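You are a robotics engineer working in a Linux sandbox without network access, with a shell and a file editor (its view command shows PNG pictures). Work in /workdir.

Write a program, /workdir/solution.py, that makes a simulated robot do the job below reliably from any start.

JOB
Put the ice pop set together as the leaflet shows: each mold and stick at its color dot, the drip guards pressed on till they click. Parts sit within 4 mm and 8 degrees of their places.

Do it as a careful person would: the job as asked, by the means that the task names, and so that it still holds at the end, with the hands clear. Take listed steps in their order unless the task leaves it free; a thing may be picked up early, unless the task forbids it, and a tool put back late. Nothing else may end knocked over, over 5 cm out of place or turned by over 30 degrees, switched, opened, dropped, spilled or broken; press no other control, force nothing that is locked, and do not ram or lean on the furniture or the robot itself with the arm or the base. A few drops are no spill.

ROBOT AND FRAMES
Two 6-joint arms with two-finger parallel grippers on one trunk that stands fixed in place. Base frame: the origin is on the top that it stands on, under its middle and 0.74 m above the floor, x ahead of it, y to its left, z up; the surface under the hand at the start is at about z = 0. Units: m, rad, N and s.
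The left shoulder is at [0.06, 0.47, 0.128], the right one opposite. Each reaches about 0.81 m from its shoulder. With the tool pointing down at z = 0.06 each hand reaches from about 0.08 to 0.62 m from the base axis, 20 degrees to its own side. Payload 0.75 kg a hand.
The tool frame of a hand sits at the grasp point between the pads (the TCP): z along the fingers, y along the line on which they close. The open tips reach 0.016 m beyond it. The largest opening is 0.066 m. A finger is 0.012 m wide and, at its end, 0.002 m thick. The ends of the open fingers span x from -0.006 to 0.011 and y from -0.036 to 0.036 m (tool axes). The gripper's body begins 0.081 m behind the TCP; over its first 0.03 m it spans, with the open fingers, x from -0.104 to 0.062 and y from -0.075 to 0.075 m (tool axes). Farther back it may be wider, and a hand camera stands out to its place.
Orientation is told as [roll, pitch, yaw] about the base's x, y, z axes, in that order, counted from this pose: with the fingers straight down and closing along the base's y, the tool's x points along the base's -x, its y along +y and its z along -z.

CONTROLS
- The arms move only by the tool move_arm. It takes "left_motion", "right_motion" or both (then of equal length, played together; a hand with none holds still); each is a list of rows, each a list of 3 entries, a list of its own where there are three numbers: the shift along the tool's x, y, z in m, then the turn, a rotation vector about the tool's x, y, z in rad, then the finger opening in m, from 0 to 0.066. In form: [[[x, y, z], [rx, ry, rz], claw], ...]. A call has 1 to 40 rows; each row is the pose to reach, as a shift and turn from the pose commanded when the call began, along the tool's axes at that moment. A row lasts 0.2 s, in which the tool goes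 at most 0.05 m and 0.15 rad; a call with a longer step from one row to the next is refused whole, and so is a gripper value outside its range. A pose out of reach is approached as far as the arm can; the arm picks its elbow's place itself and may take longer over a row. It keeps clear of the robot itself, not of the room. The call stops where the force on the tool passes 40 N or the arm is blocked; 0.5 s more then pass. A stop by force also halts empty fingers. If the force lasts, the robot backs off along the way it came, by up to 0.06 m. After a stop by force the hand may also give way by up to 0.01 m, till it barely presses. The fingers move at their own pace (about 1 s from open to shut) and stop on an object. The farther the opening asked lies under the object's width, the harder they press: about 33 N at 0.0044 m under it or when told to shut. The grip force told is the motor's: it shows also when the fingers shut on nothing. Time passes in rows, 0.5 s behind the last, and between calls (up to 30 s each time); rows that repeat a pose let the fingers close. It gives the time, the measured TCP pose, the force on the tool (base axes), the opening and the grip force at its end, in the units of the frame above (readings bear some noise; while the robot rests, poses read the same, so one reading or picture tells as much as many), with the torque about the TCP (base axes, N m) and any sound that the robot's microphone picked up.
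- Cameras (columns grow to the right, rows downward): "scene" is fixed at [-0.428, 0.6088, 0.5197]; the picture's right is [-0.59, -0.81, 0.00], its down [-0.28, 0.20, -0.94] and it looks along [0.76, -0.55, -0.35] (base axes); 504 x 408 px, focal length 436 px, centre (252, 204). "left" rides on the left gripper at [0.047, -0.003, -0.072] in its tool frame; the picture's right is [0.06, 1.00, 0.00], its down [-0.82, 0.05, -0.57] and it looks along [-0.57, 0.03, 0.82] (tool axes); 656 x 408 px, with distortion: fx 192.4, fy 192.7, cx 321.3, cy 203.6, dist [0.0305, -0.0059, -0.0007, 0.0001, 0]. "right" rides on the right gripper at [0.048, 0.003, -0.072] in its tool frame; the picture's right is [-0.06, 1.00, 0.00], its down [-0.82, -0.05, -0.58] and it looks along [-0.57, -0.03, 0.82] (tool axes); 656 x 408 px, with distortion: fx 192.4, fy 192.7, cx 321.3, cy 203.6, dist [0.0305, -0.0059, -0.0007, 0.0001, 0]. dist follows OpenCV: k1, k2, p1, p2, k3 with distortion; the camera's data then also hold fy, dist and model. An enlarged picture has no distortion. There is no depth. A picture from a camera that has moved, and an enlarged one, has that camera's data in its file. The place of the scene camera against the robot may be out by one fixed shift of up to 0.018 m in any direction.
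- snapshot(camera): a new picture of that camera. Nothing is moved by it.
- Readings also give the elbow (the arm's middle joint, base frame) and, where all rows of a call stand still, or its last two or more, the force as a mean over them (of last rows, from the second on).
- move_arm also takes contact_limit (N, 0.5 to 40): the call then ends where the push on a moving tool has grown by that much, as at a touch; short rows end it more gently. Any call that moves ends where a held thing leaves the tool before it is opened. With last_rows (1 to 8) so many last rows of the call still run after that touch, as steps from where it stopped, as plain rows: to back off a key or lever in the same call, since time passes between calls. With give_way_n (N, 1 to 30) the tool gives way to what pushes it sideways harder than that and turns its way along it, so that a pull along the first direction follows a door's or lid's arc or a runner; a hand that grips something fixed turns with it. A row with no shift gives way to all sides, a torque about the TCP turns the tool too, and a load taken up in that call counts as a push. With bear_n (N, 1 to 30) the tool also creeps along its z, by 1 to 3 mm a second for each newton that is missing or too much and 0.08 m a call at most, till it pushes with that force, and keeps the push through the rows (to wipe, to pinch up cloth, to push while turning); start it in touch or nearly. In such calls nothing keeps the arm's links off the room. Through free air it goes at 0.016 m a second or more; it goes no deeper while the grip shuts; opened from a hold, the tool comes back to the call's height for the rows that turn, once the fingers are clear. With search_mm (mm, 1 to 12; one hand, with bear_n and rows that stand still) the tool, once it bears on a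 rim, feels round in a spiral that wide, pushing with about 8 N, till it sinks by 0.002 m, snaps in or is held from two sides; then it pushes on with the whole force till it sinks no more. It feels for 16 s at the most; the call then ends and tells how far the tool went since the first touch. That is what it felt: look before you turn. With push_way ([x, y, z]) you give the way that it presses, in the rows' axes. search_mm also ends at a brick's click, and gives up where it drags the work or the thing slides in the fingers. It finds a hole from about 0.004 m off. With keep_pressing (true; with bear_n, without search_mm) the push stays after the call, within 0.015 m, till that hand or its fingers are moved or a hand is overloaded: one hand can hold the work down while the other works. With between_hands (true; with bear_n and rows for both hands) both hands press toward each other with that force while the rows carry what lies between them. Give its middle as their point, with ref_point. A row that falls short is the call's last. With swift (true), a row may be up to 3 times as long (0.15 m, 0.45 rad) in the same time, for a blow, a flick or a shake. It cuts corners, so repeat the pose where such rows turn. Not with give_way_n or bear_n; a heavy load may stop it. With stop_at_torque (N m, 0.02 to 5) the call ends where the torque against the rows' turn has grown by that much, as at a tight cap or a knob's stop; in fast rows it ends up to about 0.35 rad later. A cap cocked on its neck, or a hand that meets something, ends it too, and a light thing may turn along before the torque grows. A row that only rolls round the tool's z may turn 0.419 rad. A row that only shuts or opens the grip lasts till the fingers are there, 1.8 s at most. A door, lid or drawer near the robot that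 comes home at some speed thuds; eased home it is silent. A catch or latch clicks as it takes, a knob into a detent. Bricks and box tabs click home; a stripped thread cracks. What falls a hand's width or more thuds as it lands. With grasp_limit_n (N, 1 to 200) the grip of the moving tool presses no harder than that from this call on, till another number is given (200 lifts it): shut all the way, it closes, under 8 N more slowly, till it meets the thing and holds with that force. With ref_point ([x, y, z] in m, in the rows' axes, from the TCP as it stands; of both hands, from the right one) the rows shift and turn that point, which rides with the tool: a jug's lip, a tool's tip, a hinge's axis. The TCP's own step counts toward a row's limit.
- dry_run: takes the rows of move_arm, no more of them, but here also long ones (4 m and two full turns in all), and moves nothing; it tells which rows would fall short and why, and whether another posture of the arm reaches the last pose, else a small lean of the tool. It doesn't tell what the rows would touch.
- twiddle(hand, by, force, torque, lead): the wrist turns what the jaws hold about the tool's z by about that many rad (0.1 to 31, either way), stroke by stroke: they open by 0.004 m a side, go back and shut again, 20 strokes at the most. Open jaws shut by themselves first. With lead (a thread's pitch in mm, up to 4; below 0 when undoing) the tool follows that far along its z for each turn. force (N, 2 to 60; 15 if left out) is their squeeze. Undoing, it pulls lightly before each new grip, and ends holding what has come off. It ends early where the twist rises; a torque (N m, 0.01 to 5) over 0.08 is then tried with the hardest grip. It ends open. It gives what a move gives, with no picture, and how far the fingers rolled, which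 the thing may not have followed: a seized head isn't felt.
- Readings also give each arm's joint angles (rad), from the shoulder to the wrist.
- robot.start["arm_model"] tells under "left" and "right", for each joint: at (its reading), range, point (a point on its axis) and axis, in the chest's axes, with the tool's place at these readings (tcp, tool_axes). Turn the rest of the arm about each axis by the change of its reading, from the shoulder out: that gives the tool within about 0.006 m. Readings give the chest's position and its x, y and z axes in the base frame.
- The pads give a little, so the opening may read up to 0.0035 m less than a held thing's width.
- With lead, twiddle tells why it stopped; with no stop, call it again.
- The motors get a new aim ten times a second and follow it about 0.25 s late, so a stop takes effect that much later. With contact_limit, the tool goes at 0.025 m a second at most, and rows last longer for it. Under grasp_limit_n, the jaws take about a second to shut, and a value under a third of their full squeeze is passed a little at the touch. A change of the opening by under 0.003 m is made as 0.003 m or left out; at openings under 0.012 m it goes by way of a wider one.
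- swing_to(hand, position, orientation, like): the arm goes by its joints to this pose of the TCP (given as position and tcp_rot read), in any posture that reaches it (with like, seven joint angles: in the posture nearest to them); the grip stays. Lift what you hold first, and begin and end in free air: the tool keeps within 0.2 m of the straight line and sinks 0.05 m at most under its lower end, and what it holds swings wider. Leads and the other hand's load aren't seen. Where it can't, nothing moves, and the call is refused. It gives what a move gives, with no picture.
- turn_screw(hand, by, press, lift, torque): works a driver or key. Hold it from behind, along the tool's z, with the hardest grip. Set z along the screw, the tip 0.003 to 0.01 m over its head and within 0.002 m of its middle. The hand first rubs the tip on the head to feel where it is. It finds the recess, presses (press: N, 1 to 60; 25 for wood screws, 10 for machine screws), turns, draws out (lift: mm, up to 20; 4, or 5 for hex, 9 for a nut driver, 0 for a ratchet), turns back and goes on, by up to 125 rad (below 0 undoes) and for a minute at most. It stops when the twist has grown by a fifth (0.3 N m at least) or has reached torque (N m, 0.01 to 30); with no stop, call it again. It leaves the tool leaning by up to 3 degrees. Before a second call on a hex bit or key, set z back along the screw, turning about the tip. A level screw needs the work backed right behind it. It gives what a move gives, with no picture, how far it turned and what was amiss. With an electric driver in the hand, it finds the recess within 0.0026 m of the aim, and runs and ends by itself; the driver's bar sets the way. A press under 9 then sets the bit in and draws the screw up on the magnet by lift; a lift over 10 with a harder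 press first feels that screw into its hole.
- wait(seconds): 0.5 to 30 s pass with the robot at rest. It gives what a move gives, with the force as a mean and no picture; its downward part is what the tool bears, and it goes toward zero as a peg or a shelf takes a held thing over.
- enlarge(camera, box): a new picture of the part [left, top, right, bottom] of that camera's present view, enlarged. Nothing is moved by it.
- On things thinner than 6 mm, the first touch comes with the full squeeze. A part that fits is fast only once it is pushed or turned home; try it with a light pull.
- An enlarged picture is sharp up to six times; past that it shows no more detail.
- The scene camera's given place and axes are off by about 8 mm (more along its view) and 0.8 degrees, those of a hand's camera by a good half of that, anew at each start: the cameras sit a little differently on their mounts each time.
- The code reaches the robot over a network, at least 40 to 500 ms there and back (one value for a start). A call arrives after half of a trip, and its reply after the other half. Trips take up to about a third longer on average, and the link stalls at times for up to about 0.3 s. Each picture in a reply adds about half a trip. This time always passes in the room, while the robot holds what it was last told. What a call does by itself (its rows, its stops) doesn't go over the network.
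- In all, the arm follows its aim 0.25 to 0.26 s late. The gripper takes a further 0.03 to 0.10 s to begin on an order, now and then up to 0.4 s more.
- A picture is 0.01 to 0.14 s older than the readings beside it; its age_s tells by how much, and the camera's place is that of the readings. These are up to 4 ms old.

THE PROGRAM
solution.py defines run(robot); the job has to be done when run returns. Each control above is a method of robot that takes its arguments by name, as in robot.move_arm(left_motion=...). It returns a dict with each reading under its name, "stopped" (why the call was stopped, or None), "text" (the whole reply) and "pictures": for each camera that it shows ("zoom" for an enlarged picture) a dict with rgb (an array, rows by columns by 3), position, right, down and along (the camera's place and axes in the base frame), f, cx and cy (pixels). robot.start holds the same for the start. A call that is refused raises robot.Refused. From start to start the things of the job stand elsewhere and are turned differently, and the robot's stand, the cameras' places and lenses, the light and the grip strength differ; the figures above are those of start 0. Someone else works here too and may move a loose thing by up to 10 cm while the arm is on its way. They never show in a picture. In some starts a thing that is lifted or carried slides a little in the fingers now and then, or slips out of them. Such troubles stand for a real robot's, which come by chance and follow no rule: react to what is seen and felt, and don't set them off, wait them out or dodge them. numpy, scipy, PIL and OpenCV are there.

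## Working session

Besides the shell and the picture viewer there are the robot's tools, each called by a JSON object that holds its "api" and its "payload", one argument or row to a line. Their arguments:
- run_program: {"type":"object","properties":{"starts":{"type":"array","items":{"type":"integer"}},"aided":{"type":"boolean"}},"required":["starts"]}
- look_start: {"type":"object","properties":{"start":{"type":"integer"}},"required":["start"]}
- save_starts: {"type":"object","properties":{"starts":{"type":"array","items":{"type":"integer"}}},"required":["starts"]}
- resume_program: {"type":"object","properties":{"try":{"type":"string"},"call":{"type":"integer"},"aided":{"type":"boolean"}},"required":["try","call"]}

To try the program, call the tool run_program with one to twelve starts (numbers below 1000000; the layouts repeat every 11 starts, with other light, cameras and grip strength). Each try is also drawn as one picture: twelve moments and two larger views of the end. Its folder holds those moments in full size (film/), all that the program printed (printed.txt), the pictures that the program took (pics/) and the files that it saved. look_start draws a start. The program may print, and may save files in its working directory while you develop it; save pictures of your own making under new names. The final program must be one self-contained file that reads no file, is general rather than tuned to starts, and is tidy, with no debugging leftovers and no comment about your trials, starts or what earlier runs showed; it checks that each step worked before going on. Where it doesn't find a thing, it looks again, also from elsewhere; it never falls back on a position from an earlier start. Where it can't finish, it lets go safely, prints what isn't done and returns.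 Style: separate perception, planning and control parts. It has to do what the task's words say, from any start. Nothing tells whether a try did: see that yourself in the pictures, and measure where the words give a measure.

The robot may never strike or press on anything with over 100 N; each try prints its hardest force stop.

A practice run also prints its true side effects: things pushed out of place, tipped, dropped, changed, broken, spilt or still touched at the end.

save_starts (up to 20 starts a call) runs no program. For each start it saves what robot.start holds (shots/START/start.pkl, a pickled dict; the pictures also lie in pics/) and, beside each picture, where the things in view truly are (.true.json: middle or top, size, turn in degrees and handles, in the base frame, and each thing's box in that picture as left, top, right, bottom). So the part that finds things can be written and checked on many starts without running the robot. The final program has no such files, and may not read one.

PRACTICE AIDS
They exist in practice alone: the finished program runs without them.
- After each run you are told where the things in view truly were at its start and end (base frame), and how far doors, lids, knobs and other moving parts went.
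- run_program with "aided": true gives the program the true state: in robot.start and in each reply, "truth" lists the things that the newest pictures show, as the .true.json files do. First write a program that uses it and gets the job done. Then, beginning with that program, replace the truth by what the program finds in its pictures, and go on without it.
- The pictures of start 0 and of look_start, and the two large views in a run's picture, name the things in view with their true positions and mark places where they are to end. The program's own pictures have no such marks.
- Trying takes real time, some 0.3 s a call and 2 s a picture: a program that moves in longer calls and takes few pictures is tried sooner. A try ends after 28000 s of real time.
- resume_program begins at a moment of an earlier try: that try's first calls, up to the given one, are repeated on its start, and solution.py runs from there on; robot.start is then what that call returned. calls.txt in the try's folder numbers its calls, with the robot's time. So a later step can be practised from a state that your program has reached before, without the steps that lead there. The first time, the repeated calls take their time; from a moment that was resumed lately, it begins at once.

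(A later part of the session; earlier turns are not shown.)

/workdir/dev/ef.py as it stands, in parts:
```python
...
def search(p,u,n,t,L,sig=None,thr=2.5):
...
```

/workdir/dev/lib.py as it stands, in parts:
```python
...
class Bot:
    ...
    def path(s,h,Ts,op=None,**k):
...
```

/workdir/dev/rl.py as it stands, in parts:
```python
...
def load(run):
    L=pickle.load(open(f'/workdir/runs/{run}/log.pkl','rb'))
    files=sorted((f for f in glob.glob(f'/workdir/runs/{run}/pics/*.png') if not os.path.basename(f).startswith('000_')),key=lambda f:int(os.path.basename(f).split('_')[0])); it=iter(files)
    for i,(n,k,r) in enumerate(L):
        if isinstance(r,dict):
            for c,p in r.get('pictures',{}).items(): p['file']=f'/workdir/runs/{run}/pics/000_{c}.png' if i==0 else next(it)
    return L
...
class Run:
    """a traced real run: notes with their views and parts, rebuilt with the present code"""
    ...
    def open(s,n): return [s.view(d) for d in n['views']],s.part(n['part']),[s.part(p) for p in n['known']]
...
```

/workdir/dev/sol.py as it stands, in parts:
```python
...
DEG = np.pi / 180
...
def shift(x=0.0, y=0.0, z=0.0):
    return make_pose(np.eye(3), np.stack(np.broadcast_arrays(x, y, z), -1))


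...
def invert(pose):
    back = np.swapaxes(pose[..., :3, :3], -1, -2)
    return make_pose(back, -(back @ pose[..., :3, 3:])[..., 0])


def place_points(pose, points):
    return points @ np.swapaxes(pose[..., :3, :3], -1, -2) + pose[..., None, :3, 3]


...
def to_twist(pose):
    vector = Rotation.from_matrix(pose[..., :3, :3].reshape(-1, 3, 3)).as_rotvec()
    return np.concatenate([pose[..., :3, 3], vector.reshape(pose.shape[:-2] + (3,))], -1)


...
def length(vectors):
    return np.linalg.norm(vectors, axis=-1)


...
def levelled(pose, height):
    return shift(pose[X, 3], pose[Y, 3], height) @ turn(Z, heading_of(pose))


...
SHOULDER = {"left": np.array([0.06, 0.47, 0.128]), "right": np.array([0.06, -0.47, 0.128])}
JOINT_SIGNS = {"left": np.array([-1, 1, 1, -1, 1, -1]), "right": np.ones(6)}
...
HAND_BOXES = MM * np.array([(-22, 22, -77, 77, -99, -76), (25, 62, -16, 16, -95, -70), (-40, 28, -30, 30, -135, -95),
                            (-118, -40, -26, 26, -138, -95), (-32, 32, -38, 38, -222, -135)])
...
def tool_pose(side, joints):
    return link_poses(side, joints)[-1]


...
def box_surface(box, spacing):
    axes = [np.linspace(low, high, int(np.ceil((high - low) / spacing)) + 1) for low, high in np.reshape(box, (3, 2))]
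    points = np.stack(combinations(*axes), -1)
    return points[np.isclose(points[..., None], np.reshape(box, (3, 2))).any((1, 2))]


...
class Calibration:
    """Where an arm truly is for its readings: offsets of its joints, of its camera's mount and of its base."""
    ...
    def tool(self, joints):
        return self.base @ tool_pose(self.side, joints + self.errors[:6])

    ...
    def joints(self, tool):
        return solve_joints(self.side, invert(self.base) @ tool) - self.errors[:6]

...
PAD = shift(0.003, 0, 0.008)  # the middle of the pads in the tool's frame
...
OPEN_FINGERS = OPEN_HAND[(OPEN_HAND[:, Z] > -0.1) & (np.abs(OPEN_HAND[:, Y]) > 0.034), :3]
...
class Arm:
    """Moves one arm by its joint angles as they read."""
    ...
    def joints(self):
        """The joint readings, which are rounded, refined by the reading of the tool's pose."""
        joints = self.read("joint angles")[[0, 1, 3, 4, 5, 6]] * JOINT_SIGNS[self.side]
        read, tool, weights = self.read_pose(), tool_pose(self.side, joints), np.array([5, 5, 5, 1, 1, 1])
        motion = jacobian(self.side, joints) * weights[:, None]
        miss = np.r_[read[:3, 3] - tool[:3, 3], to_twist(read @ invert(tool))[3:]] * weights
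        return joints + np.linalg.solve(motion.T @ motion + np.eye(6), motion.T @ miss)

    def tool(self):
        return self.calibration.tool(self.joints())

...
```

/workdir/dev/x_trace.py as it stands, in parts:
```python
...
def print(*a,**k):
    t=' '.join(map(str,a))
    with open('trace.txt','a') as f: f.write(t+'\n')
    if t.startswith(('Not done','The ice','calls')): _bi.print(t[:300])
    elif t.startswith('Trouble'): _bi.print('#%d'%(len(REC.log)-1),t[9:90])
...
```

```bash
cd /workdir; grep -v "^ *$" runs/023_start7/trace.txt | cut -c1-200 | sed -n 1,75p
```

```text
  85 #34 mapped 16 views 
  85 #34 identify stand at 716 -22 9: 713 -6 3 tilt 11 q0.21 f0.83 a0.40 c0.82 n89 views 1 
  85 #34   stand q0.27 f0.81 a0.41 n108 
  85 #34 identify stand at 680 -129 9: 702 -117 9 tilt 5 q0.31 f0.78 a0.36 c0.94 n120 views 1 
  85 #34   stand q0.32 f0.78 a0.26 n143 
  85 #34 identify stand at 219 -60 9: 217 -63 9 tilt 4 q0.94 f0.94 a0.67 c0.98 n426 views 1 
  85 #34   stand q0.94 f0.94 a0.67 n426 
  85 #34 identify stand at 189 -110 9: 188 -110 11 tilt 9 q0.20 f0.36 a0.16 c0.89 n41 views 1 
  85 #34   stand q0.33 f0.63 a0.29 n44 
  94 #36   stand q0.89 f0.97 a0.70 n463 
 100 #38   stand q0.80 f0.91 a0.51 n324 
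 105 #40   stand q0.82 f0.88 a0.56 n408 
 112 #42   stand q0.78 f0.98 a0.58 n386 
 118 #44   stand q0.85 f0.85 a0.66 n457 
 122 #46   stand q0.79 f0.96 a0.52 n381 
 127 #48   stand q0.92 f0.90 a0.70 n502 
 127 #48   misfits 2.4 2.1 1.4 1.1 2.2 1.3 1.9 
 140 #51   stand q0.88 f0.85 a0.48 n405 
 145 #53   stand q0.96 f0.93 a0.63 n375 
 150 #55   stand q0.91 f0.85 a0.45 n426 
 155 #57   stand q0.92 f0.86 a0.53 n477 
 161 #59   stand q0.94 f0.95 a0.72 n485 
 174 #62   stand q0.94 f0.97 a0.74 n494 
 179 #64   stand q0.87 f0.85 a0.49 n435 
 179 #64   misfits 2.4 2.1 1.4 1.0 2.2 1.3 1.9 1.3 0.6 0.8 0.4 1.2 0.6 0.5 
 192 #68 identify red mold at 256 362 12: 260 362 12 tilt 88 q0.85 f0.97 a0.78 c0.99 n245 views 2 (8.7s)
 206 #72 identify orange mold at 239 206 52: 240 204 53 tilt 1 q0.83 f0.91 a0.74 c0.96 n246 views 2 (4.7s)
 216 #76 identify green mold at 354 125 52: 351 127 53 tilt 1 q0.87 f0.85 a0.65 c1.00 n241 views 2 (5.2s)
 216 #76 identify blue mold at 190 281 52: 199 271 50 tilt 1 q0.80 f0.85 a0.68 c1.00 n193 views 2 (2.8s)
 237 #81 identify red stick at 365 -305 64: 364 -305 62 tilt 1 q0.91 f0.90 a0.76 c0.98 n82 views 2 (11.3s)
 247 #85 identify orange stick at 355 -435 56: 356 -435 63 tilt 2 q0.88 f0.94 a0.80 c0.96 n84 views 2 
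 252 #87 identify green stick at 370 -240 64: 366 -244 63 tilt 1 q0.86 f0.88 a0.72 c0.99 n97 views 2 (12.0s)
 252 #87 identify blue stick at 360 -370 64: 360 -370 63 tilt 1 q0.72 f0.92 a0.81 c0.99 n96 views 3 (7.1s)
 252 #87 identify blue stick at 360 -370 64: 360 -370 63 tilt 1 q0.72 f0.92 a0.81 c0.99 n96 views 3 (7.0s)
 264 #89 identify blue stick at 360 -370 64: 360 -370 63 tilt 1 q0.68 f0.88 a0.80 c0.99 n134 views 4 (3.1s)
 264 #89 identify blue stick at 360 -370 64: 359 -370 64 tilt 2 q0.73 f0.92 a0.73 c0.99 n76 views 3 
 264 #89 identify blue stick at 360 -370 64: 359 -370 65 tilt 2 q0.60 f0.89 a0.79 c1.00 n90 views 3 (2.7s)
 264 #89 identify blue stick at 360 -370 64: 360 -370 63 tilt 1 q0.68 f0.88 a0.80 c0.99 n133 views 4 (9.2s)
 264 #89 identify drip guard at 279 -451 13: 286 -447 18 tilt 0 q0.84 f0.98 a0.78 c0.80 n352 views 2 (15.9s)
 280 #91 identify drip guard at 259 -240 17: 260 -240 17 tilt 1 q0.73 f0.99 a0.86 c0.96 n319 views 2 (14.7s)
 289 #93 identify drip guard at 261 -239 24: 260 -240 17 tilt 1 q0.76 f0.99 a0.90 c0.98 n481 views 3 (6.1s)
 300 #95 identify drip guard at 226 -309 21: 223 -309 18 tilt 1 q0.71 f0.97 a0.85 c0.90 n304 views 2 (6.2s)
 309 #97 identify drip guard at 226 -310 17: 223 -309 18 tilt 1 q0.74 f0.98 a0.89 c0.94 n477 views 3 (8.0s)
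 309 #97 identify drip guard at 190 -373 16: 195 -377 15 tilt 19 q0.82 f0.98 a0.83 c0.96 n291 views 2 (3.2s)
 309 #97 plan orange mold slot 1 left w28 grasp-tilt 15 cost 0.5  (1.7s)
 331 #100   refit orange mold q0.91 f0.63 a0.30 n107 d 0.9 1.1 0.7 deg 2.2 -1.0 0.1 
 350 #108   in hand q0.88 f0.54 a0.18 n50 d -0.0 -1.6 -1.4 deg -1.3 -0.0 -0.3 
 350 #108   refit stand q0.92 f0.94 a0.65 n410 d 0.7 0.7 -0.1 deg -0.1 -0.1 -0.1 
 361 #115   in hand q0.86 f0.54 a0.18 n48 d -0.2 0.3 0.5 deg 0.3 -0.0 -0.0 
 366 #118   in hand q0.84 f0.85 a0.21 n47 d 0.0 0.1 -0.1 deg -0.0 -0.0 -0.1 
 370 #121   refit orange mold q0.89 f0.64 a0.29 n104 d -0.5 1.8 0.1 deg 0.0 -0.0 0.7 
 370 #121 plan green mold slot 2 left w28 grasp-tilt 0 cost 0.1  
 375 #123   refit green mold q0.89 f0.69 a0.39 n109 d 0.5 0.2 -0.4 deg -0.3 -0.0 -0.5 
 390 #131   in hand q0.92 f0.75 a0.41 n56 d 0.0 0.8 1.3 deg 0.3 0.3 -0.3 
 390 #131   refit stand q0.88 f0.96 a0.69 n370 d -0.7 -0.9 0.1 deg -0.1 -0.1 0.2 
 400 #137   in hand q0.90 f0.81 a0.46 n55 d 0.0 -0.1 0.2 deg 0.0 -0.1 -0.1 
 405 #140   in hand q0.91 f0.94 a0.47 n46 d 0.0 -0.1 -0.0 deg -0.2 0.0 0.1 
 409 #143   refit green mold q0.90 f0.79 a0.45 n109 d 0.1 0.8 0.1 deg 0.0 -0.2 1.0 
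 409 #143 plan blue mold slot 3 left w28 grasp-tilt 0 cost 0.1  
 414 #145   refit blue mold q0.84 f0.84 a0.48 n101 d -0.2 -1.8 2.5 deg -0.1 -0.3 0.2 
 430 #153   in hand q0.93 f0.69 a0.38 n63 d 0.1 0.4 0.1 deg 0.0 -0.1 0.1 
 430 #153   refit stand q0.86 f0.90 a0.55 n232 d -0.0 -0.4 0.6 deg -0.2 -0.1 -0.0 
 438 #158   in hand q0.90 f0.73 a0.41 n62 d 0.0 -0.1 0.0 deg -0.0 -0.0 -0.3 
 442 #161   in hand q0.91 f0.94 a0.47 n54 d 0.1 -0.1 0.0 deg -0.2 -0.1 0.1 
 447 #164   refit blue mold q0.90 f0.75 a0.44 n108 d -0.2 0.9 0.1 deg 0.0 -0.2 0.6 
 447 #164 plan red mold slot 0 left w50 grasp-tilt 65 cost 3.3 via 320 -5 44 
 459 #167   refit red mold q0.92 f0.98 a0.73 n107 d -0.4 0.3 0.3 deg -0.4 1.9 -0.3 
Trouble: the left arm stopped: out of reach.
 474 #176 identify red mold at 261 367 12: 259 362 11 tilt 88 q0.93 f0.98 a0.81 c0.98 n222 views 2 (1.7s)
 474 #176 plan red mold slot 0 left w50 grasp-tilt 65 cost 3.8 via 320 -5 44 
 484 #178   refit red mold q0.91 f0.99 a0.74 n104 d -1.2 0.0 -0.6 deg 0.1 1.4 0.3 
Trouble: the left arm stopped: out of reach.
 500 #187 identify red mold at 261 362 12: 259 362 12 tilt 89 q0.92 f0.98 a0.81 c0.99 n220 views 2 (1.9s)
 500 #187 plan red mold slot 0 left w50 grasp-tilt 65 cost 3.8 via 320 -5 44 
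 510 #189   refit red mold q0.91 f0.99 a0.74 n103 d -0.7 -0.0 -0.2 deg -0.2 0.7 0.4 
```

```bash
cd /workdir/dev; export OMP_NUM_THREADS=1 OPENBLAS_NUM_THREADS=1; cat > t50.py <<'E'
import rl,sys,numpy as np,glob,os,pickle
for run in sys.argv[1:]:
    L=rl.load(run); seen=0
    for i,(n,k,r) in enumerate(L):
        if isinstance(r,dict) and 'short by' in r.get('text',''):
            side='left' if 'left_motion' in k else 'right'
            t=r['text']; j=t.index('short by')
            print(run,i,len(k[side+'_motion']),'|',t[max(0,j-200):j+300].replace('\n',' '),'|',r[side+'_position'],r[side+'_tcp_rot'],r[side+'_joint angles']); seen+=1
            if seen>=2: break
E
python t50.py 023_start7 023_start18 023_start10
```

```text
023_start7 169 7 | ngles: [0.005, -0.543, 0.0, 2.793, 0.553, 0.679, 1.759] left_elbow: [-0.044, 0.47, 0.4158] left hand out of reach, approached as far as the arm can: row 2 (row 2: the arm would meet the robot's body; short by 0.005 m and 0.0 rad) right_position: [0.2472, -0.4476, 0.3145] right_tcp_rot: [0.059, 0.009, -0.002] right_wrist_force: [0.7, 0.6, 0.2] right_torque: [-0.01, 0.02, 0.01] right_opening: 0.0661 right_grasp_force: 0.1 right_joint angles: [0.058, -0.513, 0.0, 1.761, 0.063, 1.899, 0.079] right_e | [0.2429, 0.4032, 0.0466] [-0.046, 0.438, 2.143] [0.005, -0.543, 0.0, 2.793, 0.553, 0.679, 1.759]
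023_start7 180 7 | les: [0.129, -0.485, 0.0, 2.758, 0.527, 0.613, 1.881] left_elbow: [-0.0259, 0.481, 0.4209] left hand out of reach, approached as far as the arm can: row 2 (row 2: the arm would meet the robot's body; short by 0.004 m and 0.0 rad) right_position: [0.2471, -0.4476, 0.3145] right_tcp_rot: [0.059, 0.009, -0.002] right_wrist_force: [0.2, -0.2, -0.2] right_torque: [0.0, 0.0, -0.01] right_opening: 0.0661 right_grasp_force: 0.0 right_joint angles: [0.058, -0.513, 0.0, 1.761, 0.063, 1.899, 0.079] right_e | [0.2535, 0.3867, 0.0462] [-0.047, 0.429, 2.14] [0.129, -0.485, 0.0, 2.758, 0.527, 0.613, 1.881]
023_start18 179 7 | gles: [0.01, -0.532, 0.0, 2.787, 0.543, 0.682, 1.751] left_elbow: [-0.0411, 0.4709, 0.417] left hand out of reach, approached as far as the arm can: row 2 (row 2: the arm would meet the robot's body; short by 0.005 m and 0.0 rad) right_position: [0.2461, -0.4477, 0.3157] right_tcp_rot: [0.058, 0.014, -0.012] right_wrist_force: [0.3, 0.2, -0.8] right_torque: [0.03, 0.03, 0.04] right_opening: 0.066 right_grasp_force: 0.1 right_joint angles: [0.058, -0.511, 0.0, 1.756, 0.061, 1.908, 0.089] right_el | [0.243, 0.403, 0.0458] [-0.049, 0.427, 2.122] [0.01, -0.532, 0.0, 2.787, 0.543, 0.682, 1.751]
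023_start18 190 7 | les: [0.126, -0.485, 0.0, 2.761, 0.532, 0.614, 1.859] left_elbow: [-0.0268, 0.481, 0.4211] left hand out of reach, approached as far as the arm can: row 2 (row 2: the arm would meet the robot's body; short by 0.004 m and 0.0 rad) right_position: [0.2461, -0.4477, 0.3157] right_tcp_rot: [0.056, 0.014, -0.012] right_wrist_force: [0.8, 0.1, -0.3] right_torque: [0.03, -0.06, 0.03] right_opening: 0.066 right_grasp_force: 0.0 right_joint angles: [0.058, -0.511, 0.0, 1.756, 0.061, 1.908, 0.089] right_e | [0.2526, 0.3867, 0.0457] [-0.052, 0.43, 2.122] [0.126, -0.485, 0.0, 2.761, 0.532, 0.614, 1.859]
023_start10 184 6 | gles: [0.784, -0.353, 0.0, 2.641, -0.11, 0.922, 2.543] left_elbow: [0.0259, 0.504, 0.4301] left hand out of reach, approached as far as the arm can: row 2 (row 2: the arm would meet the robot's body; short by 0.005 m and 0.0 rad) right_position: [0.2494, -0.4494, 0.3157] right_tcp_rot: [-0.007, 0.0, -0.009] right_wrist_force: [-0.1, 0.4, 0.5] right_torque: [-0.01, -0.02, -0.01] right_opening: 0.0658 right_grasp_force: 0.1 right_joint angles: [0.115, -0.506, 0.0, 1.751, -0.007, 1.899, 0.12] right | [0.1893, 0.3659, 0.0346] [-0.03, -0.107, 1.693] [0.784, -0.353, 0.0, 2.641, -0.11, 0.922, 2.543]
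023_start10 196 5 | ngles: [0.789, -0.361, 0.0, 2.641, -0.122, 0.927, 2.55] left_elbow: [0.0251, 0.5059, 0.43] left hand out of reach, approached as far as the arm can: row 2 (row 2: the arm would meet the robot's body; short by 0.004 m and 0.0 rad) right_position: [0.2494, -0.4494, 0.3157] right_tcp_rot: [-0.007, 0.0, -0.009] right_wrist_force: [-0.4, -0.5, 0.0] right_torque: [0.03, -0.01, 0.02] right_opening: 0.0658 right_grasp_force: 0.1 right_joint angles: [0.115, -0.506, 0.0, 1.751, -0.007, 1.899, 0.12] right_ | [0.19, 0.3665, 0.0358] [-0.039, -0.11, 1.688] [0.789, -0.361, 0.0, 2.641, -0.122, 0.927, 2.55]
```

```bash
cd /workdir/dev; export OMP_NUM_THREADS=1 OPENBLAS_NUM_THREADS=1; cat x_dry.py | head -60; cat > t51.py <<'E'
import rl,sys,numpy as np,re
from sol import *
np.set_printoptions(precision=3,suppress=True,linewidth=200)
for run in sys.argv[1:]:
    L=rl.load(run); seen=[]
    for i,(n,k,r) in enumerate(L):
        if isinstance(r,dict) and 'short by' in r.get('text',''):
            side='left' if 'left_motion' in k else 'right'
            q=np.array(r[side+'_joint angles'])[[0,1,3,4,5,6]]*JOINT_SIGNS[side]
            if any(np.abs(q-s).max()<.05 for s in seen): continue
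            seen.append(q); T=tool_pose(side,q); out=[]
            for nm,pts in [('fingers',OPEN_FINGERS)]+[(nm,box_surface(b,.005)) for nm,b in zip('rail camera motor bracket wrist'.split(),HAND_BOXES)]:
                P=place_points(T,pts); rr=length(P[:,:2]-SHOULDER[side][:2]); j=np.argmin(rr); out.append('%s r%.0f z%.0f'%(nm,1000*rr[j],1000*P[j,2]))
            print(run,i,q,'|',' '.join(out),re.search(r'\(row \d+: ([^)]*)\)',r['text'])[1][:60])
E
python t51.py 023_start7 023_start18 023_start10
```

```text
def run(robot):
    link=Link(robot); arms={h:Arm(link,h) for h in SIDES}
    for a in arms.values(): a.anchor()
    def probe(h,key,T,opening):
        q=solve_joints(h,T[0]); q0=arms[h].joints(); lead=tool_pose(h,np.linspace(q0,solve_joints(h,shift(z=max(0,.25-T[0,2,3]))@T[0]),7)[1:])
        if not np.isfinite(lead).all() or not np.isfinite(q).all(): return
        tw=to_twist(invert(arms[h].aim)@np.concatenate([lead,T]))
        try: txt=robot.dry_run(**{h+'_motion':[[t[:3].tolist(),t[3:].tolist(),opening] for t in tw]})['text']
        except robot.Refused as e: txt='REFUSED '+str(e)
        REC.notes.append((h,key,T,opening,txt))
    for d in (0,22,45,68,90,120):
        for z,roll,op in ((.02,0,.048),(.02,90,.048),(.06,0,.048),(.1,0,.048),(.1,90,.048),(.16,90,.048),(.02,90,.01)):
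            r=np.linspace(0.24,0.075,34)
            probe('right',('base',d,z,roll,op),shift(.06,-.47,z)@turn(Z,d*DEG)@shift(r)@turn(Z,roll*DEG)@POINTING_DOWN,op)
    for d in (0,45,90,135,160):
        for z,roll in ((.02,0),(.02,90),(.02,-90),(.1,0),(.1,90),(.2,0)):
            r=np.linspace(0.2,0.002,34)
            probe('left',('pole',d,z,roll),shift(r*np.cos(d*DEG),r*np.sin(d*DEG),z)@turn(Z,(roll-90)*DEG)@POINTING_DOWN,.048)
023_start7 169 [-0.005 -0.543  2.793 -0.553  0.679 -1.759] | fingers r102 z123 rail r102 z123 camera r169 z142 motor r103 z150 bracket r86 z124 wrist r77 z232 the arm would meet the robot's body; short by 0.005 m and 0.
023_start7 180 [-0.129 -0.485  2.758 -0.527  0.613 -1.881] | fingers r121 z123 rail r121 z123 camera r186 z142 motor r117 z151 bracket r87 z121 wrist r88 z233 the arm would meet the robot's body; short by 0.004 m and 0.
023_start18 179 [-0.01  -0.532  2.787 -0.543  0.682 -1.751] | fingers r102 z123 rail r102 z123 camera r170 z142 motor r105 z150 bracket r89 z125 wrist r80 z232 the arm would meet the robot's body; short by 0.005 m and 0.
023_start18 190 [-0.126 -0.485  2.761 -0.532  0.614 -1.859] | fingers r119 z122 rail r119 z122 camera r185 z141 motor r116 z150 bracket r88 z120 wrist r88 z232 the arm would meet the robot's body; short by 0.004 m and 0.
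023_start10 184 [-0.784 -0.353  2.641  0.11   0.922 -2.543] | fingers r112 z110 rail r112 z110 camera r181 z101 motor r122 z132 bracket r88 z183 wrist r126 z171 the arm would meet the robot's body; short by 0.005 m and 0.
023_start10 218 [-0.759 -0.435  2.639  0.089  0.974 -2.505] | fingers r106 z123 rail r106 z123 camera r175 z116 motor r117 z145 bracket r84 z194 wrist r119 z184 the arm would meet the robot's body; short by 0.008 m and 0.
```

```bash
cd /workdir/dev; export OMP_NUM_THREADS=1 OPENBLAS_NUM_THREADS=1; cat > holds.py <<'E'
"""all holds of the traced real runs: pick-time data and the in-hand looks"""
import rl,sol as S,numpy as np,glob,os,pickle
from sol import *
class FakeLink:
    def __init__(s,r): s.readings=r
def joints_of(r,side):
    a=S.Arm.__new__(S.Arm); a.link=FakeLink(r); a.side=side; return a.joints()
def near(R,call,name,p,lim=.025):
    r=R.L[call][2]
    T=[t for t in (r.get('truth') or []) if name in t['name'] and 'board' not in t['name']] if isinstance(r,dict) else []
    if T:
        t=min(T,key=lambda t:length(np.array(t['centre'])-p))
        if length(np.array(t['centre'])-p)<lim: return t
def holds(R):
    out=[]; last=None; cur=None
    for n in R.notes:
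        if n['kind']=='refit' and n['part'][0]!='stand' and n['part'][3] is None:
            c=n['call']; side=n['views'][0]['side']
            for i in range(c+1,min(c+8,len(R.L))):
                nm,k,r=R.L[i]
                if nm=='enlarge': break
                if nm=='move_arm' and k.get(side+'_motion',[[0,0,1]])[-1][2]==0:
                    cur=dict(run=R.run,refit=n,grip=i,side=side,joints=joints_of(r,side),looks=[],name=n['part'][0]); out.append(cur); break
        if n['kind']=='hand' and cur is not None and n['part'][0]==cur['name']: cur['looks'].append(n)
    return [h for h in out if h['looks']]
def runs(*pre): return [os.path.basename(r) for a in pre for r in sorted(glob.glob(f'/workdir/runs/{a}*'))]
if __name__=='__main__':
    import sys
    f=lambda v:' '.join('%5.1f'%(1000*x) for x in v)
    for run in runs(*sys.argv[2:]):
        R=rl.Run.__new__(rl.Run); R.run=run; R.L=rl.load(run); R.notes=pickle.load(open(f'/workdir/runs/{run}/notes.pkl','rb'))
        for h in holds(R):
            if sys.argv[1] not in h['name']: continue
            cal=Calibration(h['side'],np.eye(4),None,h['refit']['views'][0]['errors']); T0=cal.tool(h['joints']); P0=h['refit']['pose']
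            t0=near(R,h['refit']['call'],h['name'],P0[:3,3])
            if t0 is None: continue
            c0=(invert(T0)@shift(*t0['centre']))[:3,3]; s='%s #%d %s lean%4.0f tilt0 %3d est %4.1f e0 %s |'%(run[-7:].strip('_'),h['grip'],h['side'][0],np.degrees(np.arcsin((invert(P0)@T0)[2,0])),t0['tilt'],np.degrees(np.arccos(P0[2,2])),f((invert(T0)@P0)[:3,3]-c0))
            for n in h['looks'][:2]:
                T=cal.tool(n['views'][0]['joints']); t=near(R,n['call'],h['name'],n['pose'][:3,3])
                if t is None: continue
                c=(invert(T)@shift(*t['centre']))[:3,3]; pred=T@invert(T0)@(levelled(P0,P0[2,3]) if t0['tilt']<2 else P0)
                s+=' moved %s tilt %d pred %.1f fit %.1f |'%(f(c-c0),t['tilt'],np.degrees(np.arccos(pred[2,2])),np.degrees(np.arccos(n['pose'][2,2])))
            print(s)
E
python holds.py mold 022 023_start8 023_start9 023_start1 023_start6 023_start7| cut -c1-150
```

```text
start0 #127 l lean -15 tilt0   0 est  0.7 e0  -3.2   0.2  -0.0 | moved  -0.2   2.0  -1.2 tilt 1 pred 0.6 fit 0.9 | moved  -0.5   1.2  -0.1 tilt 1 pred
start0 #162 l lean   0 tilt0   0 est  0.6 e0  -2.9  -1.6  -1.2 | moved  -4.3   1.7  -0.4 tilt 1 pred 0.8 fit 0.7 | moved  -4.4   1.9  -0.3 tilt 0 pred
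start0 #185 l lean   0 tilt0   0 est  0.5 e0   0.5   4.0  -0.8 | moved  -1.6   7.5  -0.7 tilt 0 pred 0.5 fit 0.2 | moved  -2.2   7.7  -0.1 tilt 0 pred
start0 #206 l lean -65 tilt0  88 est 88.7 e0   0.5  -4.5  -1.3 | moved   2.8  -6.3  -4.5 tilt 1 pred 0.5 fit 0.4 | moved   3.2  -6.6  -5.1 tilt 1 pred
start0 #229 r lean  -0 tilt0   0 est  2.0 e0  -0.1   3.2   1.4 | moved  -0.2   6.6   0.5 tilt 2 pred 2.1 fit 2.6 | moved  -0.7   6.6   0.6 tilt 1 pred
start1 #105 l lean -65 tilt0  88 est 89.3 e0  -1.6   3.5  -1.0 | moved -46.1   2.5  26.4 tilt 76 pred 0.1 fit 48.3 | moved -47.1   2.1  26.1 tilt 28 p
start1 #134 r lean   0 tilt0   0 est  1.2 e0  -2.2   1.4   0.7 | moved  -0.5   0.8   0.4 tilt 1 pred 1.3 fit 1.5 | moved   0.4   0.8   0.7 tilt 0 pred
start1 #158 l lean   0 tilt0   0 est  0.6 e0  -1.3  -1.7  -0.4 | moved  -1.3  -0.6   0.8 tilt 1 pred 1.3 fit 1.2 | moved  -1.4  -0.9  -0.1 tilt 0 pred
start1 #181 l lean -65 tilt0  88 est 88.1 e0  -2.3  -0.9  -1.9 | moved  -3.6  -0.3  -2.6 tilt 3 pred 0.2 fit 2.8 | moved  -3.5  -0.0  -2.7 tilt 1 pred
start1 #203 l lean   0 tilt0   0 est  0.3 e0   1.1  -1.7  -0.3 | moved   1.4  -1.4   0.8 tilt 0 pred 0.5 fit 0.2 | moved   0.7  -0.4   0.6 tilt 0 pred
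start1 #225 l lean  90 tilt0  88 est 87.9 e0   2.1   2.0  -0.9 | moved  -0.4  -0.2  -0.2 tilt 87 pred 87.1 fit 87.4 | moved   0.4  -0.5   0.1 tilt 87 
start1 #248 r lean -52 tilt0  88 est 88.2 e0  -1.7  -1.5  -1.9 | moved   0.3  -1.9  -1.5 tilt 1 pred 0.2 fit 0.7 | moved   0.6  -1.9  -1.9 tilt 1 pred
start2 #103 r lean -65 tilt0  88 est 87.8 e0   0.2   2.7  -1.1 | moved   2.9   3.7  -2.7 tilt 1 pred 0.2 fit 1.7 | moved   2.0   3.6  -2.7 tilt 1 pred
start2 #138 l lean -15 tilt0   0 est  1.0 e0  -2.3   1.7   1.2 | moved  -2.0  -0.6  -0.6 tilt 1 pred 1.2 fit 0.5 | moved  -1.7  -1.0  -0.5 tilt 1 pred
start2 #160 l lean   0 tilt0   0 est  0.3 e0  -0.5  -2.9   0.2 | moved  -0.1  -4.7  -1.1 tilt 1 pred 0.1 fit 0.4 | moved   0.3  -4.3  -1.0 tilt 1 pred
start2 #183 l lean  -0 tilt0   0 est  0.6 e0  -1.3  -0.3  -0.1 | moved  -1.8  -2.3   0.4 tilt 0 pred 0.3 fit 0.1 | moved  -1.9  -2.3  -0.9 tilt 0 pred
start3 #109 l lean  -0 tilt0   0 est  0.3 e0   0.3  -3.0   0.6 | moved  -0.3  -2.9   0.8 tilt 1 pred 0.4 fit 0.6 | moved  -0.3  -2.5   0.5 tilt 0 pred
start3 #130 l lean  -0 tilt0   0 est  0.3 e0  -0.0  -2.4   0.0 | moved  -1.2  -2.4   0.1 tilt 0 pred 0.0 fit 0.3 | moved  -0.3  -1.9   1.0 tilt 0 pred
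start3 #153 l lean   0 tilt0   0 est  0.3 e0   3.6  -0.5   0.1 | moved   3.2   0.5   0.2 tilt 1 pred 0.5 fit 0.4 | moved   3.1   0.7   0.9 tilt 0 pred
start3 #176 l lean   0 tilt0   0 est  0.7 e0   3.4   1.3   0.9 | moved   1.9   2.7   1.0 tilt 1 pred 0.5 fit 0.9 | moved   1.6   3.3   0.3 tilt 0 pred
start4 #93 l lean -42 tilt0   0 est  0.9 e0   5.0   3.9  -4.6 | moved   5.9  -0.6  -7.2 tilt 1 pred 0.5 fit 0.5 | moved   5.3  -1.2  -6.9 tilt 1 pred 
start4 #117 r lean -42 tilt0  68 est 68.9 e0  -1.3   6.4  -1.2 | moved  -1.1  12.7  -0.1 tilt 1 pred 0.3 fit 0.6 | moved  -1.1  12.4   0.4 tilt 1 pred
start4 #139 l lean  -0 tilt0   0 est  0.6 e0   6.3   1.4  -0.5 | moved   0.5  -0.2  -0.5 tilt 1 pred 0.6 fit 0.9 | moved   1.4   0.0  -1.1 tilt 0 pred
start4 #160 l lean  -0 tilt0   0 est  0.6 e0   7.1  -0.3  -0.4 | moved   1.3  -2.4  -0.9 tilt 1 pred 0.4 fit 0.5 | moved   1.3  -2.7  -0.3 tilt 0 pred
start5 #97 r lean -65 tilt0  88 est 88.7 e0   0.1   0.7  -0.3 | moved   0.8   2.0  -1.0 tilt 1 pred 0.2 fit 0.4 | moved   1.7   1.7  -1.2 tilt 1 pred 
start5 #122 l lean -42 tilt0   0 est  0.7 e0  -3.5  -1.1   4.1 | moved  -2.3  -0.4   0.8 tilt 0 pred 0.1 fit 0.8 | moved  -2.8  -1.5   0.9 tilt 1 pred
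start5 #182 l lean -30 tilt0   0 est  0.7 e0   1.6  -1.8   1.3 | moved   1.3  -0.8  -1.2 tilt 1 pred 0.7 fit 0.4 | moved   1.1  -0.8  -0.6 tilt 1 pred
start5 #213 l lean  30 tilt0   0 est  2.0 e0   1.6   1.3   2.5 | moved   1.5   2.6  -0.3 tilt 1 pred 1.8 fit 0.9 | moved   2.0   2.2   0.1 tilt 1 pred
start8 #102 r lean -52 tilt0  88 est 89.9 e0   1.8   1.9  -1.1 | moved   1.3   3.5  -0.3 tilt 2 pred 0.2 fit 0.9 | moved   0.7   4.5  -0.1 tilt 1 pred
start8 #179 l lean  15 tilt0   0 est  1.8 e0  -0.1   1.7  -0.2 | moved  -0.6   3.4  -0.2 tilt 2 pred 2.2 fit 0.8 | moved  -0.3   3.9  -0.2 tilt 1 pred
start8 #259 l lean  15 tilt0   0 est  3.8 e0   1.6   1.6   1.7 | moved   1.6   3.7  -0.7 tilt 4 pred 3.8 fit 0.8 | moved   1.2   3.3  -0.2 tilt 5 pred
start8 #341 l lean -15 tilt0   0 est  0.3 e0   1.7  -1.3  -0.3 | moved   1.5  -3.8   0.3 tilt 1 pred 0.5 fit 0.7 | moved   1.4  -3.6   0.1 tilt 1 pred
start8 #395 r lean   0 tilt0   0 est  0.3 e0  -1.5   0.4  -0.1 | moved  -0.6   1.5  -0.1 tilt 1 pred 0.4 fit 0.6 | moved  -1.1   1.6  -0.3 tilt 0 pred
start8 #417 r lean  -0 tilt0   0 est  0.9 e0   2.3  -1.1   0.5 | moved   4.3  -1.5  -0.1 tilt 1 pred 1.0 fit 0.3 | moved   4.1  -2.2  -0.2 tilt 1 pred
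start8 #441 l lean -52 tilt0  88 est 88.6 e0  -1.2  -0.3  -0.8 | moved   0.1  -1.2  -1.7 tilt 1 pred 0.7 fit 0.6 | moved   1.0  -1.1  -1.5 tilt 0 pred
start8 #461 l lean  -0 tilt0   0 est  0.9 e0  -1.7   1.6   0.3 | moved  -0.2   1.0  -0.1 tilt 1 pred 0.9 fit 0.3 | moved   0.1   1.7   0.4 tilt 1 pred
start9 #109 r lean -65 tilt0  88 est 88.2 e0  -2.5   6.8  -2.6 | moved  -4.7   7.0   4.0 tilt 0 pred 0.1 fit 0.2 | moved  -4.6   7.4   3.8 tilt 0 pred
start9 #132 l lean -52 tilt0  88 est 89.0 e0   3.1 -10.5  -2.0 | moved   2.0 -15.5   0.0 tilt 1 pred 0.4 fit 0.6 | moved   1.2 -16.0   0.7 tilt 1 pred
start9 #237 r lean  15 tilt0   0 est  1.5 e0   6.9   2.0   1.6 | moved   6.0   7.7   2.5 tilt 2 pred 1.7 fit 1.5 | moved   6.0   7.3   1.8 tilt 3 pred
start9 #319 r lean  -0 tilt0   0 est  0.4 e0  -5.9   1.4  -0.6 | moved  -5.5   6.8   0.2 tilt 1 pred 0.6 fit 0.6 | moved  -5.2   6.9   0.4 tilt 0 pred
start9 #342 r lean  -0 tilt0   0 est  0.4 e0  -6.0   1.8  -0.3 | moved  -6.3   6.9  -0.0 tilt 0 pred 0.3 fit 0.3 | moved  -6.0   6.8   0.2 tilt 0 pred
start9 #365 l lean -90 tilt0  88 est 93.1 e0  -6.7  -4.6  -5.0 | moved -12.4 -11.7  -1.5 tilt 82 pred 87.4 fit 86.3 | moved -12.8 -12.5  -2.0 tilt 84 
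start9 #460 l lean -65 tilt0  88 est 93.9 e0   7.0   7.7   1.4 | moved   5.4   3.9   0.1 tilt 5 pred 0.7 fit 1.9 | moved   4.9   4.4   0.3 tilt 4 pred
start10 #104 r lean -52 tilt0  78 est 78.0 e0  -2.0   5.0  -2.7 | moved  -0.8   7.9  -1.7 tilt 1 pred 0.5 fit 0.8 | moved  -1.7   7.8  -1.3 tilt 1 pre
start10 #128 l lean  65 tilt0  88 est 88.7 e0  -4.8  -1.0   1.7 | moved  -4.3   2.9   2.1 tilt 0 pred 0.3 fit 0.4 | moved  -4.3   2.9   2.3 tilt 0 pre
start10 #162 l lean -15 tilt0   0 est  1.4 e0  -4.8  -3.3   3.2 | moved  -0.0  -3.8   0.3 tilt 2 pred 1.5 fit 1.2 | moved  -0.3  -4.1  -0.7 tilt 1 pre
start10 #231 l lean  90 tilt0  88 est 88.1 e0  -5.2   5.9   1.5 | moved  18.5   1.9  29.4 tilt 19 pred 90.5 fit 36.8 | moved  17.5   9.3  29.5 tilt 18
start10 #261 r lean  -0 tilt0   0 est  1.7 e0  -4.8   1.1   1.6 | moved  -5.7   1.1   0.2 tilt 2 pred 2.3 fit 2.6 | moved  -5.6   1.3   0.4 tilt 0 pre
start11 #119 l lean -15 tilt0   0 est  0.7 e0  -3.2   0.0  -0.0 | moved   0.9   1.7   0.9 tilt 1 pred 0.9 fit 0.2 | moved  -0.3   1.2  -0.2 tilt 1 pre
start11 #140 l lean  -0 tilt0   0 est  0.8 e0   0.0   3.3  -1.1 | moved  -1.7   7.8  -0.6 tilt 0 pred 0.6 fit 0.4 | moved  -0.7   7.3  -0.1 tilt 0 pre
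start11 #161 l lean  -0 tilt0   0 est  0.5 e0  -2.4  -1.8  -1.1 | moved  -2.1  -5.6  -0.2 tilt 0 pred 0.4 fit 0.1 | moved  -2.0  -5.2   0.0 tilt 0 pre
start11 #183 l lean -64 tilt0  88 est 89.7 e0   0.2  -4.2   0.5 | moved   2.8  -6.1  -4.9 tilt 3 pred 0.9 fit 1.5 | moved   3.0  -6.4  -4.0 tilt 1 pre
start11 #205 r lean   0 tilt0   0 est  0.6 e0  -1.8  -3.3   2.1 | moved  -0.1  -7.7   0.1 tilt 1 pred 0.7 fit 0.7 | moved   0.5  -7.4   0.9 tilt 0 pre
start12 #99 l lean -65 tilt0  88 est 89.4 e0  -1.9   2.9  -1.1 | moved  -1.5   1.3  -1.2 tilt 1 pred 0.3 fit 0.8 | moved  -1.4   1.2  -0.9 tilt 1 pred
start12 #120 l lean   0 tilt0   0 est  0.7 e0  -0.5  -2.0  -0.2 | moved  -1.3  -2.2  -0.3 tilt 1 pred 1.1 fit 1.0 | moved  -1.1  -1.3  -0.1 tilt 0 pre
start12 #142 l lean -65 tilt0  88 est 87.8 e0  -2.3  -1.0  -2.1 | moved  -1.4  -2.0  -2.7 tilt 1 pred 0.6 fit 1.1 | moved  -1.8  -1.5  -2.9 tilt 1 pre
start12 #162 l lean   0 tilt0   0 est  0.5 e0  -0.1  -1.7  -0.2 | moved  -0.7  -1.9  -0.1 tilt 1 pred 0.7 fit 0.3 | moved  -0.7  -1.7   0.2 tilt 1 pre
start12 #185 l lean  90 tilt0  88 est 87.7 e0   1.7   1.5  -0.9 | moved  -0.5   1.2  -1.0 tilt 88 pred 87.3 fit 88.0 | moved  -0.2   1.6  -0.8 tilt 87
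start12 #206 l lean -65 tilt0  88 est 89.6 e0  -1.3   0.6  -0.7 | moved  -1.0   0.5   1.1 tilt 2 pred 0.1 fit 1.4 | moved  -0.9   0.2   1.5 tilt 0 pre
start12 #227 r lean  -0 tilt0   0 est  0.3 e0   0.4   1.7  -0.0 | moved   1.0   0.9   0.2 tilt 0 pred 0.1 fit 0.4 | moved   1.2   0.7   0.5 tilt 0 pre
start13 #102 l lean -15 tilt0   0 est  0.6 e0  -1.8   1.6   0.7 | moved  -1.5   0.1   0.4 tilt 1 pred 0.6 fit 0.4 | moved  -1.2  -0.3   0.2 tilt 1 pre
start13 #136 l lean   0 tilt0   0 est  0.3 e0   2.5  -0.6  -0.3 | moved   2.8  -2.1  -4.7 tilt 1 pred 0.2 fit 0.6 | moved   2.8  -2.1  -5.3 tilt 0 pre
start13 #159 l lean -15 tilt0   0 est  0.3 e0   0.2   2.6  -0.2 | moved  -1.4  -0.3  -8.8 tilt 1 pred 0.4 fit 2.8 | moved  -1.9  -1.0  -9.0 tilt 2 pre
start13 #235 r lean   0 tilt0   0 est  0.8 e0  -1.3   0.0  -0.5 | moved   0.8   0.7   0.0 tilt 1 pred 0.7 fit 0.2 | moved   0.8   0.3  -0.4 tilt 1 pre
start13 #257 l lean -90 tilt0  88 est 88.9 e0   0.7   2.8  -1.8 | moved  -2.2   4.4  -0.9 tilt 86 pred 87.3 fit 86.9 | moved  -2.0   4.5  -1.0 tilt 87
start13 #278 l lean  42 tilt0  88 est 88.7 e0  -2.8   1.3   2.6 | moved   8.7   1.0  -5.9 tilt 1 pred 0.2 fit 0.3 | moved   8.4   1.3  -5.5 tilt 2 pre
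start13 #313 r lean  -0 tilt0   0 est  0.3 e0  -0.2  -2.4  -0.5 | moved  -1.3  -0.2  -0.8 tilt 0 pred 0.1 fit 0.2 | moved  -1.0  -0.2  -0.4 tilt 0 pre
start14 #134 l lean  -0 tilt0   0 est  0.6 e0  -0.2  -2.2  -0.2 | moved  -0.7  -1.4   0.1 tilt 1 pred 0.4 fit 0.9 | moved  -0.4  -1.1   0.1 tilt 1 pre
start14 #157 l lean   0 tilt0   0 est  0.3 e0   1.0   2.9  -0.8 | moved  -0.0   4.1   0.0 tilt 0 pred 0.2 fit 0.2 | moved   0.1   4.2   0.5 tilt 0 pre
start14 #180 l lean  -0 tilt0   0 est  0.3 e0   4.0  -0.3  -0.9 | moved   3.6   1.1  -4.5 tilt 0 pred 0.6 fit 0.5 | moved   3.2   0.0  -4.5 tilt 0 pre
start14 #201 l lean   0 tilt0   0 est  0.4 e0   3.5   1.2  -0.0 | moved   2.2   2.3   0.1 tilt 1 pred 1.0 fit 0.8 | moved   1.6   2.2   0.2 tilt 0 pre
start15 #211 l lean -42 tilt0   0 est  0.2 e0   4.7   3.8  -3.1 | moved   5.8   0.5  -6.2 tilt 1 pred 0.4 fit 0.5 | moved   5.8  -0.3  -6.7 tilt 1 pre
start15 #233 r lean  30 tilt0  68 est 69.0 e0   0.9  -7.0  -0.5 | moved  -1.0  -1.8  -0.4 tilt 1 pred 0.1 fit 0.2 | moved  -0.6  -2.4  -0.2 tilt 1 pre
start15 #330 l lean  15 tilt0   0 est  2.3 e0   8.5  -1.0   2.6 | moved   1.8  -1.9   0.8 tilt 3 pred 2.5 fit 0.7 | moved   1.0  -2.2   0.9 tilt 2 pre
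start15 #426 l lean -15 tilt0   0 est  0.7 e0  -6.5  -2.0   2.6 | moved  -1.5   0.7  -0.4 tilt 0 pred 0.5 fit 0.3 | moved  -1.2   0.1  -0.2 tilt 1 pre
start15 #521 l lean   0 tilt0   0 est  0.7 e0   0.5   6.5   0.0 | moved  -5.2   4.5  -0.2 tilt 1 pred 0.7 fit 0.3 | moved  -5.2   3.9   0.1 tilt 1 pre
start15 #545 r lean   0 tilt0   0 est  0.6 e0  -4.9   3.7   1.0 | moved -10.5   1.6  -0.3 tilt 0 pred 0.5 fit 0.3 | moved -10.2   1.4  -5.8 tilt 0 pre
start16 #98 r lean -65 tilt0  88 est 88.1 e0   0.0   1.7  -1.9 | moved   1.4   2.5  -0.5 tilt 0 pred 0.2 fit 0.8 | moved   1.7   2.2  -0.3 tilt 1 pred
start16 #122 l lean -42 tilt0   0 est  0.6 e0  -1.2  -1.0   2.3 | moved  -2.0  -2.1   2.4 tilt 1 pred 0.6 fit 0.2 | moved  -2.4  -2.5   2.3 tilt 1 pre
start16 #157 r lean -30 tilt0   0 est  0.2 e0  -0.2  -1.7   0.4 | moved  -0.1  -1.8   0.8 tilt 1 pred 0.5 fit 0.3 | moved  -0.2  -1.5   0.3 tilt 0 pre
start16 #180 l lean -30 tilt0   0 est  0.7 e0  -2.1   0.7   1.2 | moved  -3.3   1.1   2.4 tilt 0 pred 0.6 fit 0.8 | moved  -2.8   1.7   2.5 tilt 1 pre
start18 #112 l lean  15 tilt0   0 est  2.0 e0  -3.4   2.2  -2.2 | moved  -3.1   1.5  -1.1 tilt 2 pred 1.9 fit 3.0 | moved  -2.4   1.9  -1.3 tilt 1 pre
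start18 #135 l lean  -0 tilt0   0 est  0.5 e0  -4.2  -2.9  -0.3 | moved  -7.9  -3.8   0.2 tilt 1 pred 0.5 fit 0.6 | moved  -8.0  -3.0  -0.0 tilt 1 pre
start18 #158 l lean   0 tilt0   0 est  0.7 e0  -4.4  -4.9  -0.0 | moved  -8.6  -5.6   0.0 tilt 1 pred 0.7 fit 0.7 | moved  -8.7  -5.1   0.2 tilt 1 pre
start6 #105 l lean -65 tilt0  88 est 88.5 e0   2.8  -2.2   0.0 | moved   3.3   0.8  -2.0 tilt 1 pred 0.6 fit 0.9 | moved   3.9   0.3  -1.5 tilt 0 pred
start6 #128 l lean -42 tilt0   0 est  2.4 e0   0.9  -3.9  -0.4 | moved   3.0  -2.2  -3.0 tilt 3 pred 2.8 fit 3.7 | moved   3.7  -2.2  -3.2 tilt 1 pred
start6 #192 r lean   0 tilt0   0 est  0.4 e0   2.9   1.9  -0.4 | moved   5.4  -0.4  -0.4 tilt 1 pred 0.6 fit 0.6 | moved   5.2  -0.3  -0.5 tilt 1 pred
start6 #214 l lean -90 tilt0  88 est 89.3 e0  -1.6   3.4   0.2 | moved   1.5   5.7  -0.5 tilt 86 pred 87.3 fit 86.9 | moved   1.8   6.3   0.0 tilt 87 
start6 #235 l lean  65 tilt0  88 est 88.8 e0   2.2   2.7  -0.4 | moved   2.2   0.0  -3.7 tilt 1 pred 0.1 fit 0.5 | moved   1.3  -0.1  -4.3 tilt 0 pred
start7 #104 l lean  15 tilt0   0 est  1.9 e0   7.1  -1.6   1.0 | moved   9.3  -1.5   2.7 tilt 0 pred 1.8 fit 1.3 | moved   9.6  -1.3   2.8 tilt 1 pred
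start7 #127 l lean   0 tilt0   0 est  0.8 e0  -4.1  -2.9  -0.1 | moved  -0.9  -3.0   0.5 tilt 1 pred 0.9 fit 0.5 | moved  -0.7  -2.3  -0.2 tilt 0 pred
start7 #149 l lean  -0 tilt0   0 est  0.8 e0  -4.3  -5.0   0.3 | moved  -0.5  -4.2   0.5 tilt 0 pred 0.7 fit 0.1 | moved   0.0  -4.9  -0.2 tilt 0 pred
```

```bash
cd /workdir/dev; export OMP_NUM_THREADS=1 OPENBLAS_NUM_THREADS=1; cat > t52.py <<'E'
from holds import *
import sys
f=lambda v:' '.join('%4.1f'%(x) for x in v)
for run in runs('022','023'):
    R=rl.Run.__new__(rl.Run); R.run=run; R.L=rl.load(run); R.notes=pickle.load(open(f'/workdir/runs/{run}/notes.pkl','rb')); tot=0
    for h in holds(R):
        cal=Calibration(h['side'],np.eye(4),None,h['refit']['views'][0]['errors']); T0=cal.tool(h['joints']); P0=h['refit']['pose']
        if P0[2,2]>.995: P0=levelled(P0,P0[2,3])
        g=invert(T0@PAD)@P0; prev=None
        for i,n in enumerate(h['looks'][:3]):
            T=cal.tool(n['views'][0]['joints']); g2=invert(T@PAD)@n['pose']; d=to_twist(g2@invert(g)); t=near(R,n['call'],h['name'],n['pose'][:3,3]); tot+=1
            e=(n['pose'][2,3]-t['centre'][2])*1000 if t else np.nan
            if (length(d[[0,2]])>.0035 or abs(d[4])>3*DEG) and not(h['name']=='stick' and i==2): print(run[-7:].strip('_'),h['name'][:5],'#%d'%n['call'],'look',i,'lean %3.0f'%np.degrees(np.arcsin((invert(P0)@T0)[2,0])),'d',f(d[:3]*1000),'deg',f(d[3:]/DEG),'q%.2f'%n['q'],'zerr %.1f'%e,'tilt',t and t['tilt'],'est %.1f'%np.degrees(np.arccos(n['pose'][2,2])))
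            g=g2
E
python t52.py | cut -c1-130
```

```text
start0 stick #558 look 0 lean -12 d -2.6  0.6  2.7 deg -0.3 -6.2 -0.6 q0.91 zerr -1.8 tilt 8 est 6.4
start1 mold #109 look 0 lean -65 d -13.2  0.3 16.3 deg -0.2 -48.3 -0.3 q0.66 zerr -12.1 tilt 76 est 48.3
start1 mold #112 look 1 lean -65 d  7.9 -0.2  7.1 deg -0.5 -29.1 -0.1 q0.86 zerr -0.9 tilt 28 est 29.1
start2 stick #423 look 0 lean -20 d -1.4 -2.2  3.2 deg -1.6  1.9  0.6 q0.92 zerr -3.8 tilt 1 est 1.9
start2 stick #429 look 1 lean -20 d  1.5  0.1 -4.3 deg  0.4 -0.8 -0.0 q0.92 zerr -0.2 tilt 2 est 0.8
start3 drip  #264 look 0 lean   1 d -0.3  0.0  4.9 deg -0.0  0.1  0.1 q0.88 zerr -1.2 tilt 1 est 0.9
start10 mold #235 look 0 lean  90 d  3.1  0.7 17.0 deg  0.4 53.8 -1.1 q0.66 zerr 4.2 tilt 19 est 36.8
start10 mold #238 look 1 lean  90 d  0.1  0.5  6.8 deg  0.1  4.4  0.0 q0.85 zerr -8.4 tilt 18 est 4.5
start10 stick #416 look 0 lean -28 d -2.1 -1.1  4.3 deg -1.1  1.7  0.3 q0.85 zerr -5.4 tilt 2 est 0.2
start10 stick #495 look 0 lean -29 d -3.2  0.0  1.8 deg  0.8  2.7 -0.3 q0.86 zerr -2.1 tilt 1 est 1.6
start11 drip  #428 look 0 lean  15 d -1.1 -0.1  0.6 deg -0.3  3.3 -0.2 q0.79 zerr -0.9 tilt 2 est 3.2
start11 stick #460 look 0 lean -20 d -3.1 -1.0  6.2 deg  0.8  3.4  0.6 q0.81 zerr -7.4 tilt 0 est 3.3
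start11 stick #499 look 0 lean -18 d -2.8 -0.1  3.8 deg -0.8  3.5  0.6 q0.83 zerr -6.2 tilt 2 est 1.3
start11 stick #570 look 0 lean -31 d -2.1 -1.0  5.2 deg -0.7  2.4  1.4 q0.75 zerr -5.3 tilt 1 est 3.3
start13 mold #140 look 0 lean   0 d  0.0  1.0 -4.8 deg  0.4  0.5 -0.0 q0.94 zerr 0.4 tilt 1 est 0.6
start13 mold #173 look 2 lean -15 d -2.4  0.0 -2.9 deg  0.4 -0.1 -1.1 q0.82 zerr -4.3 tilt 1 est 0.9
start13 mold #282 look 0 lean  42 d  4.7 -0.3 -2.4 deg -0.4 -0.1  0.0 q0.89 zerr -9.0 tilt 1 est 0.3
start13 mold #288 look 1 lean  42 d  4.3  0.3 -7.5 deg -0.2  0.6 -0.3 q0.93 zerr -0.0 tilt 2 est 0.8
start13 drip  #429 look 0 lean  -0 d  0.4  0.3  3.8 deg  0.2 -0.1 -0.3 q0.93 zerr -0.1 tilt 0 est 0.3
start14 mold #189 look 1 lean   0 d  0.2 -0.0 -3.5 deg -0.1  0.3 -0.1 q0.90 zerr 0.1 tilt 0 est 0.4
start14 drip  #535 look 0 lean   2 d -0.3 -0.6  5.2 deg  0.7  2.1  0.8 q0.79 zerr -1.0 tilt 0 est 0.4
start14 drip  #1074 look 1 lean  30 d -0.6 -0.1  4.1 deg  0.3  9.3 -0.3 q0.79 zerr -0.3 tilt 9 est 9.3
start14 stick #1304 look 0 lean -22 d -1.4 -2.3  5.6 deg -0.2  2.4  2.1 q0.77 zerr -6.0 tilt 2 est 4.5
start15 mold #554 look 1 lean   0 d -0.1 -0.0 -5.5 deg -0.0  0.3  0.1 q0.85 zerr -3.5 tilt 0 est 0.3
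start16 stick #420 look 0 lean -20 d -2.2 -0.0  3.8 deg  1.0  1.9 -0.2 q0.78 zerr -5.5 tilt 0 est 1.9
start16 stick #426 look 1 lean -20 d  1.1  0.2 -4.3 deg  0.4 -0.3 -0.1 q0.82 zerr -1.0 tilt 2 est 0.6
start6 mold #141 look 2 lean -45 d  2.5  0.0  1.3 deg -0.1  5.0  0.1 q0.90 zerr -2.5 tilt 1 est 5.5
start8 mold #263 look 0 lean  19 d -0.4  0.5 -0.2 deg  0.1  4.6 -0.0 q0.89 zerr -2.2 tilt 4 est 0.8
start9 mold #241 look 0 lean  17 d -0.3  0.4  1.6 deg -0.0  3.2 -0.0 q0.92 zerr -0.6 tilt 2 est 1.5
```

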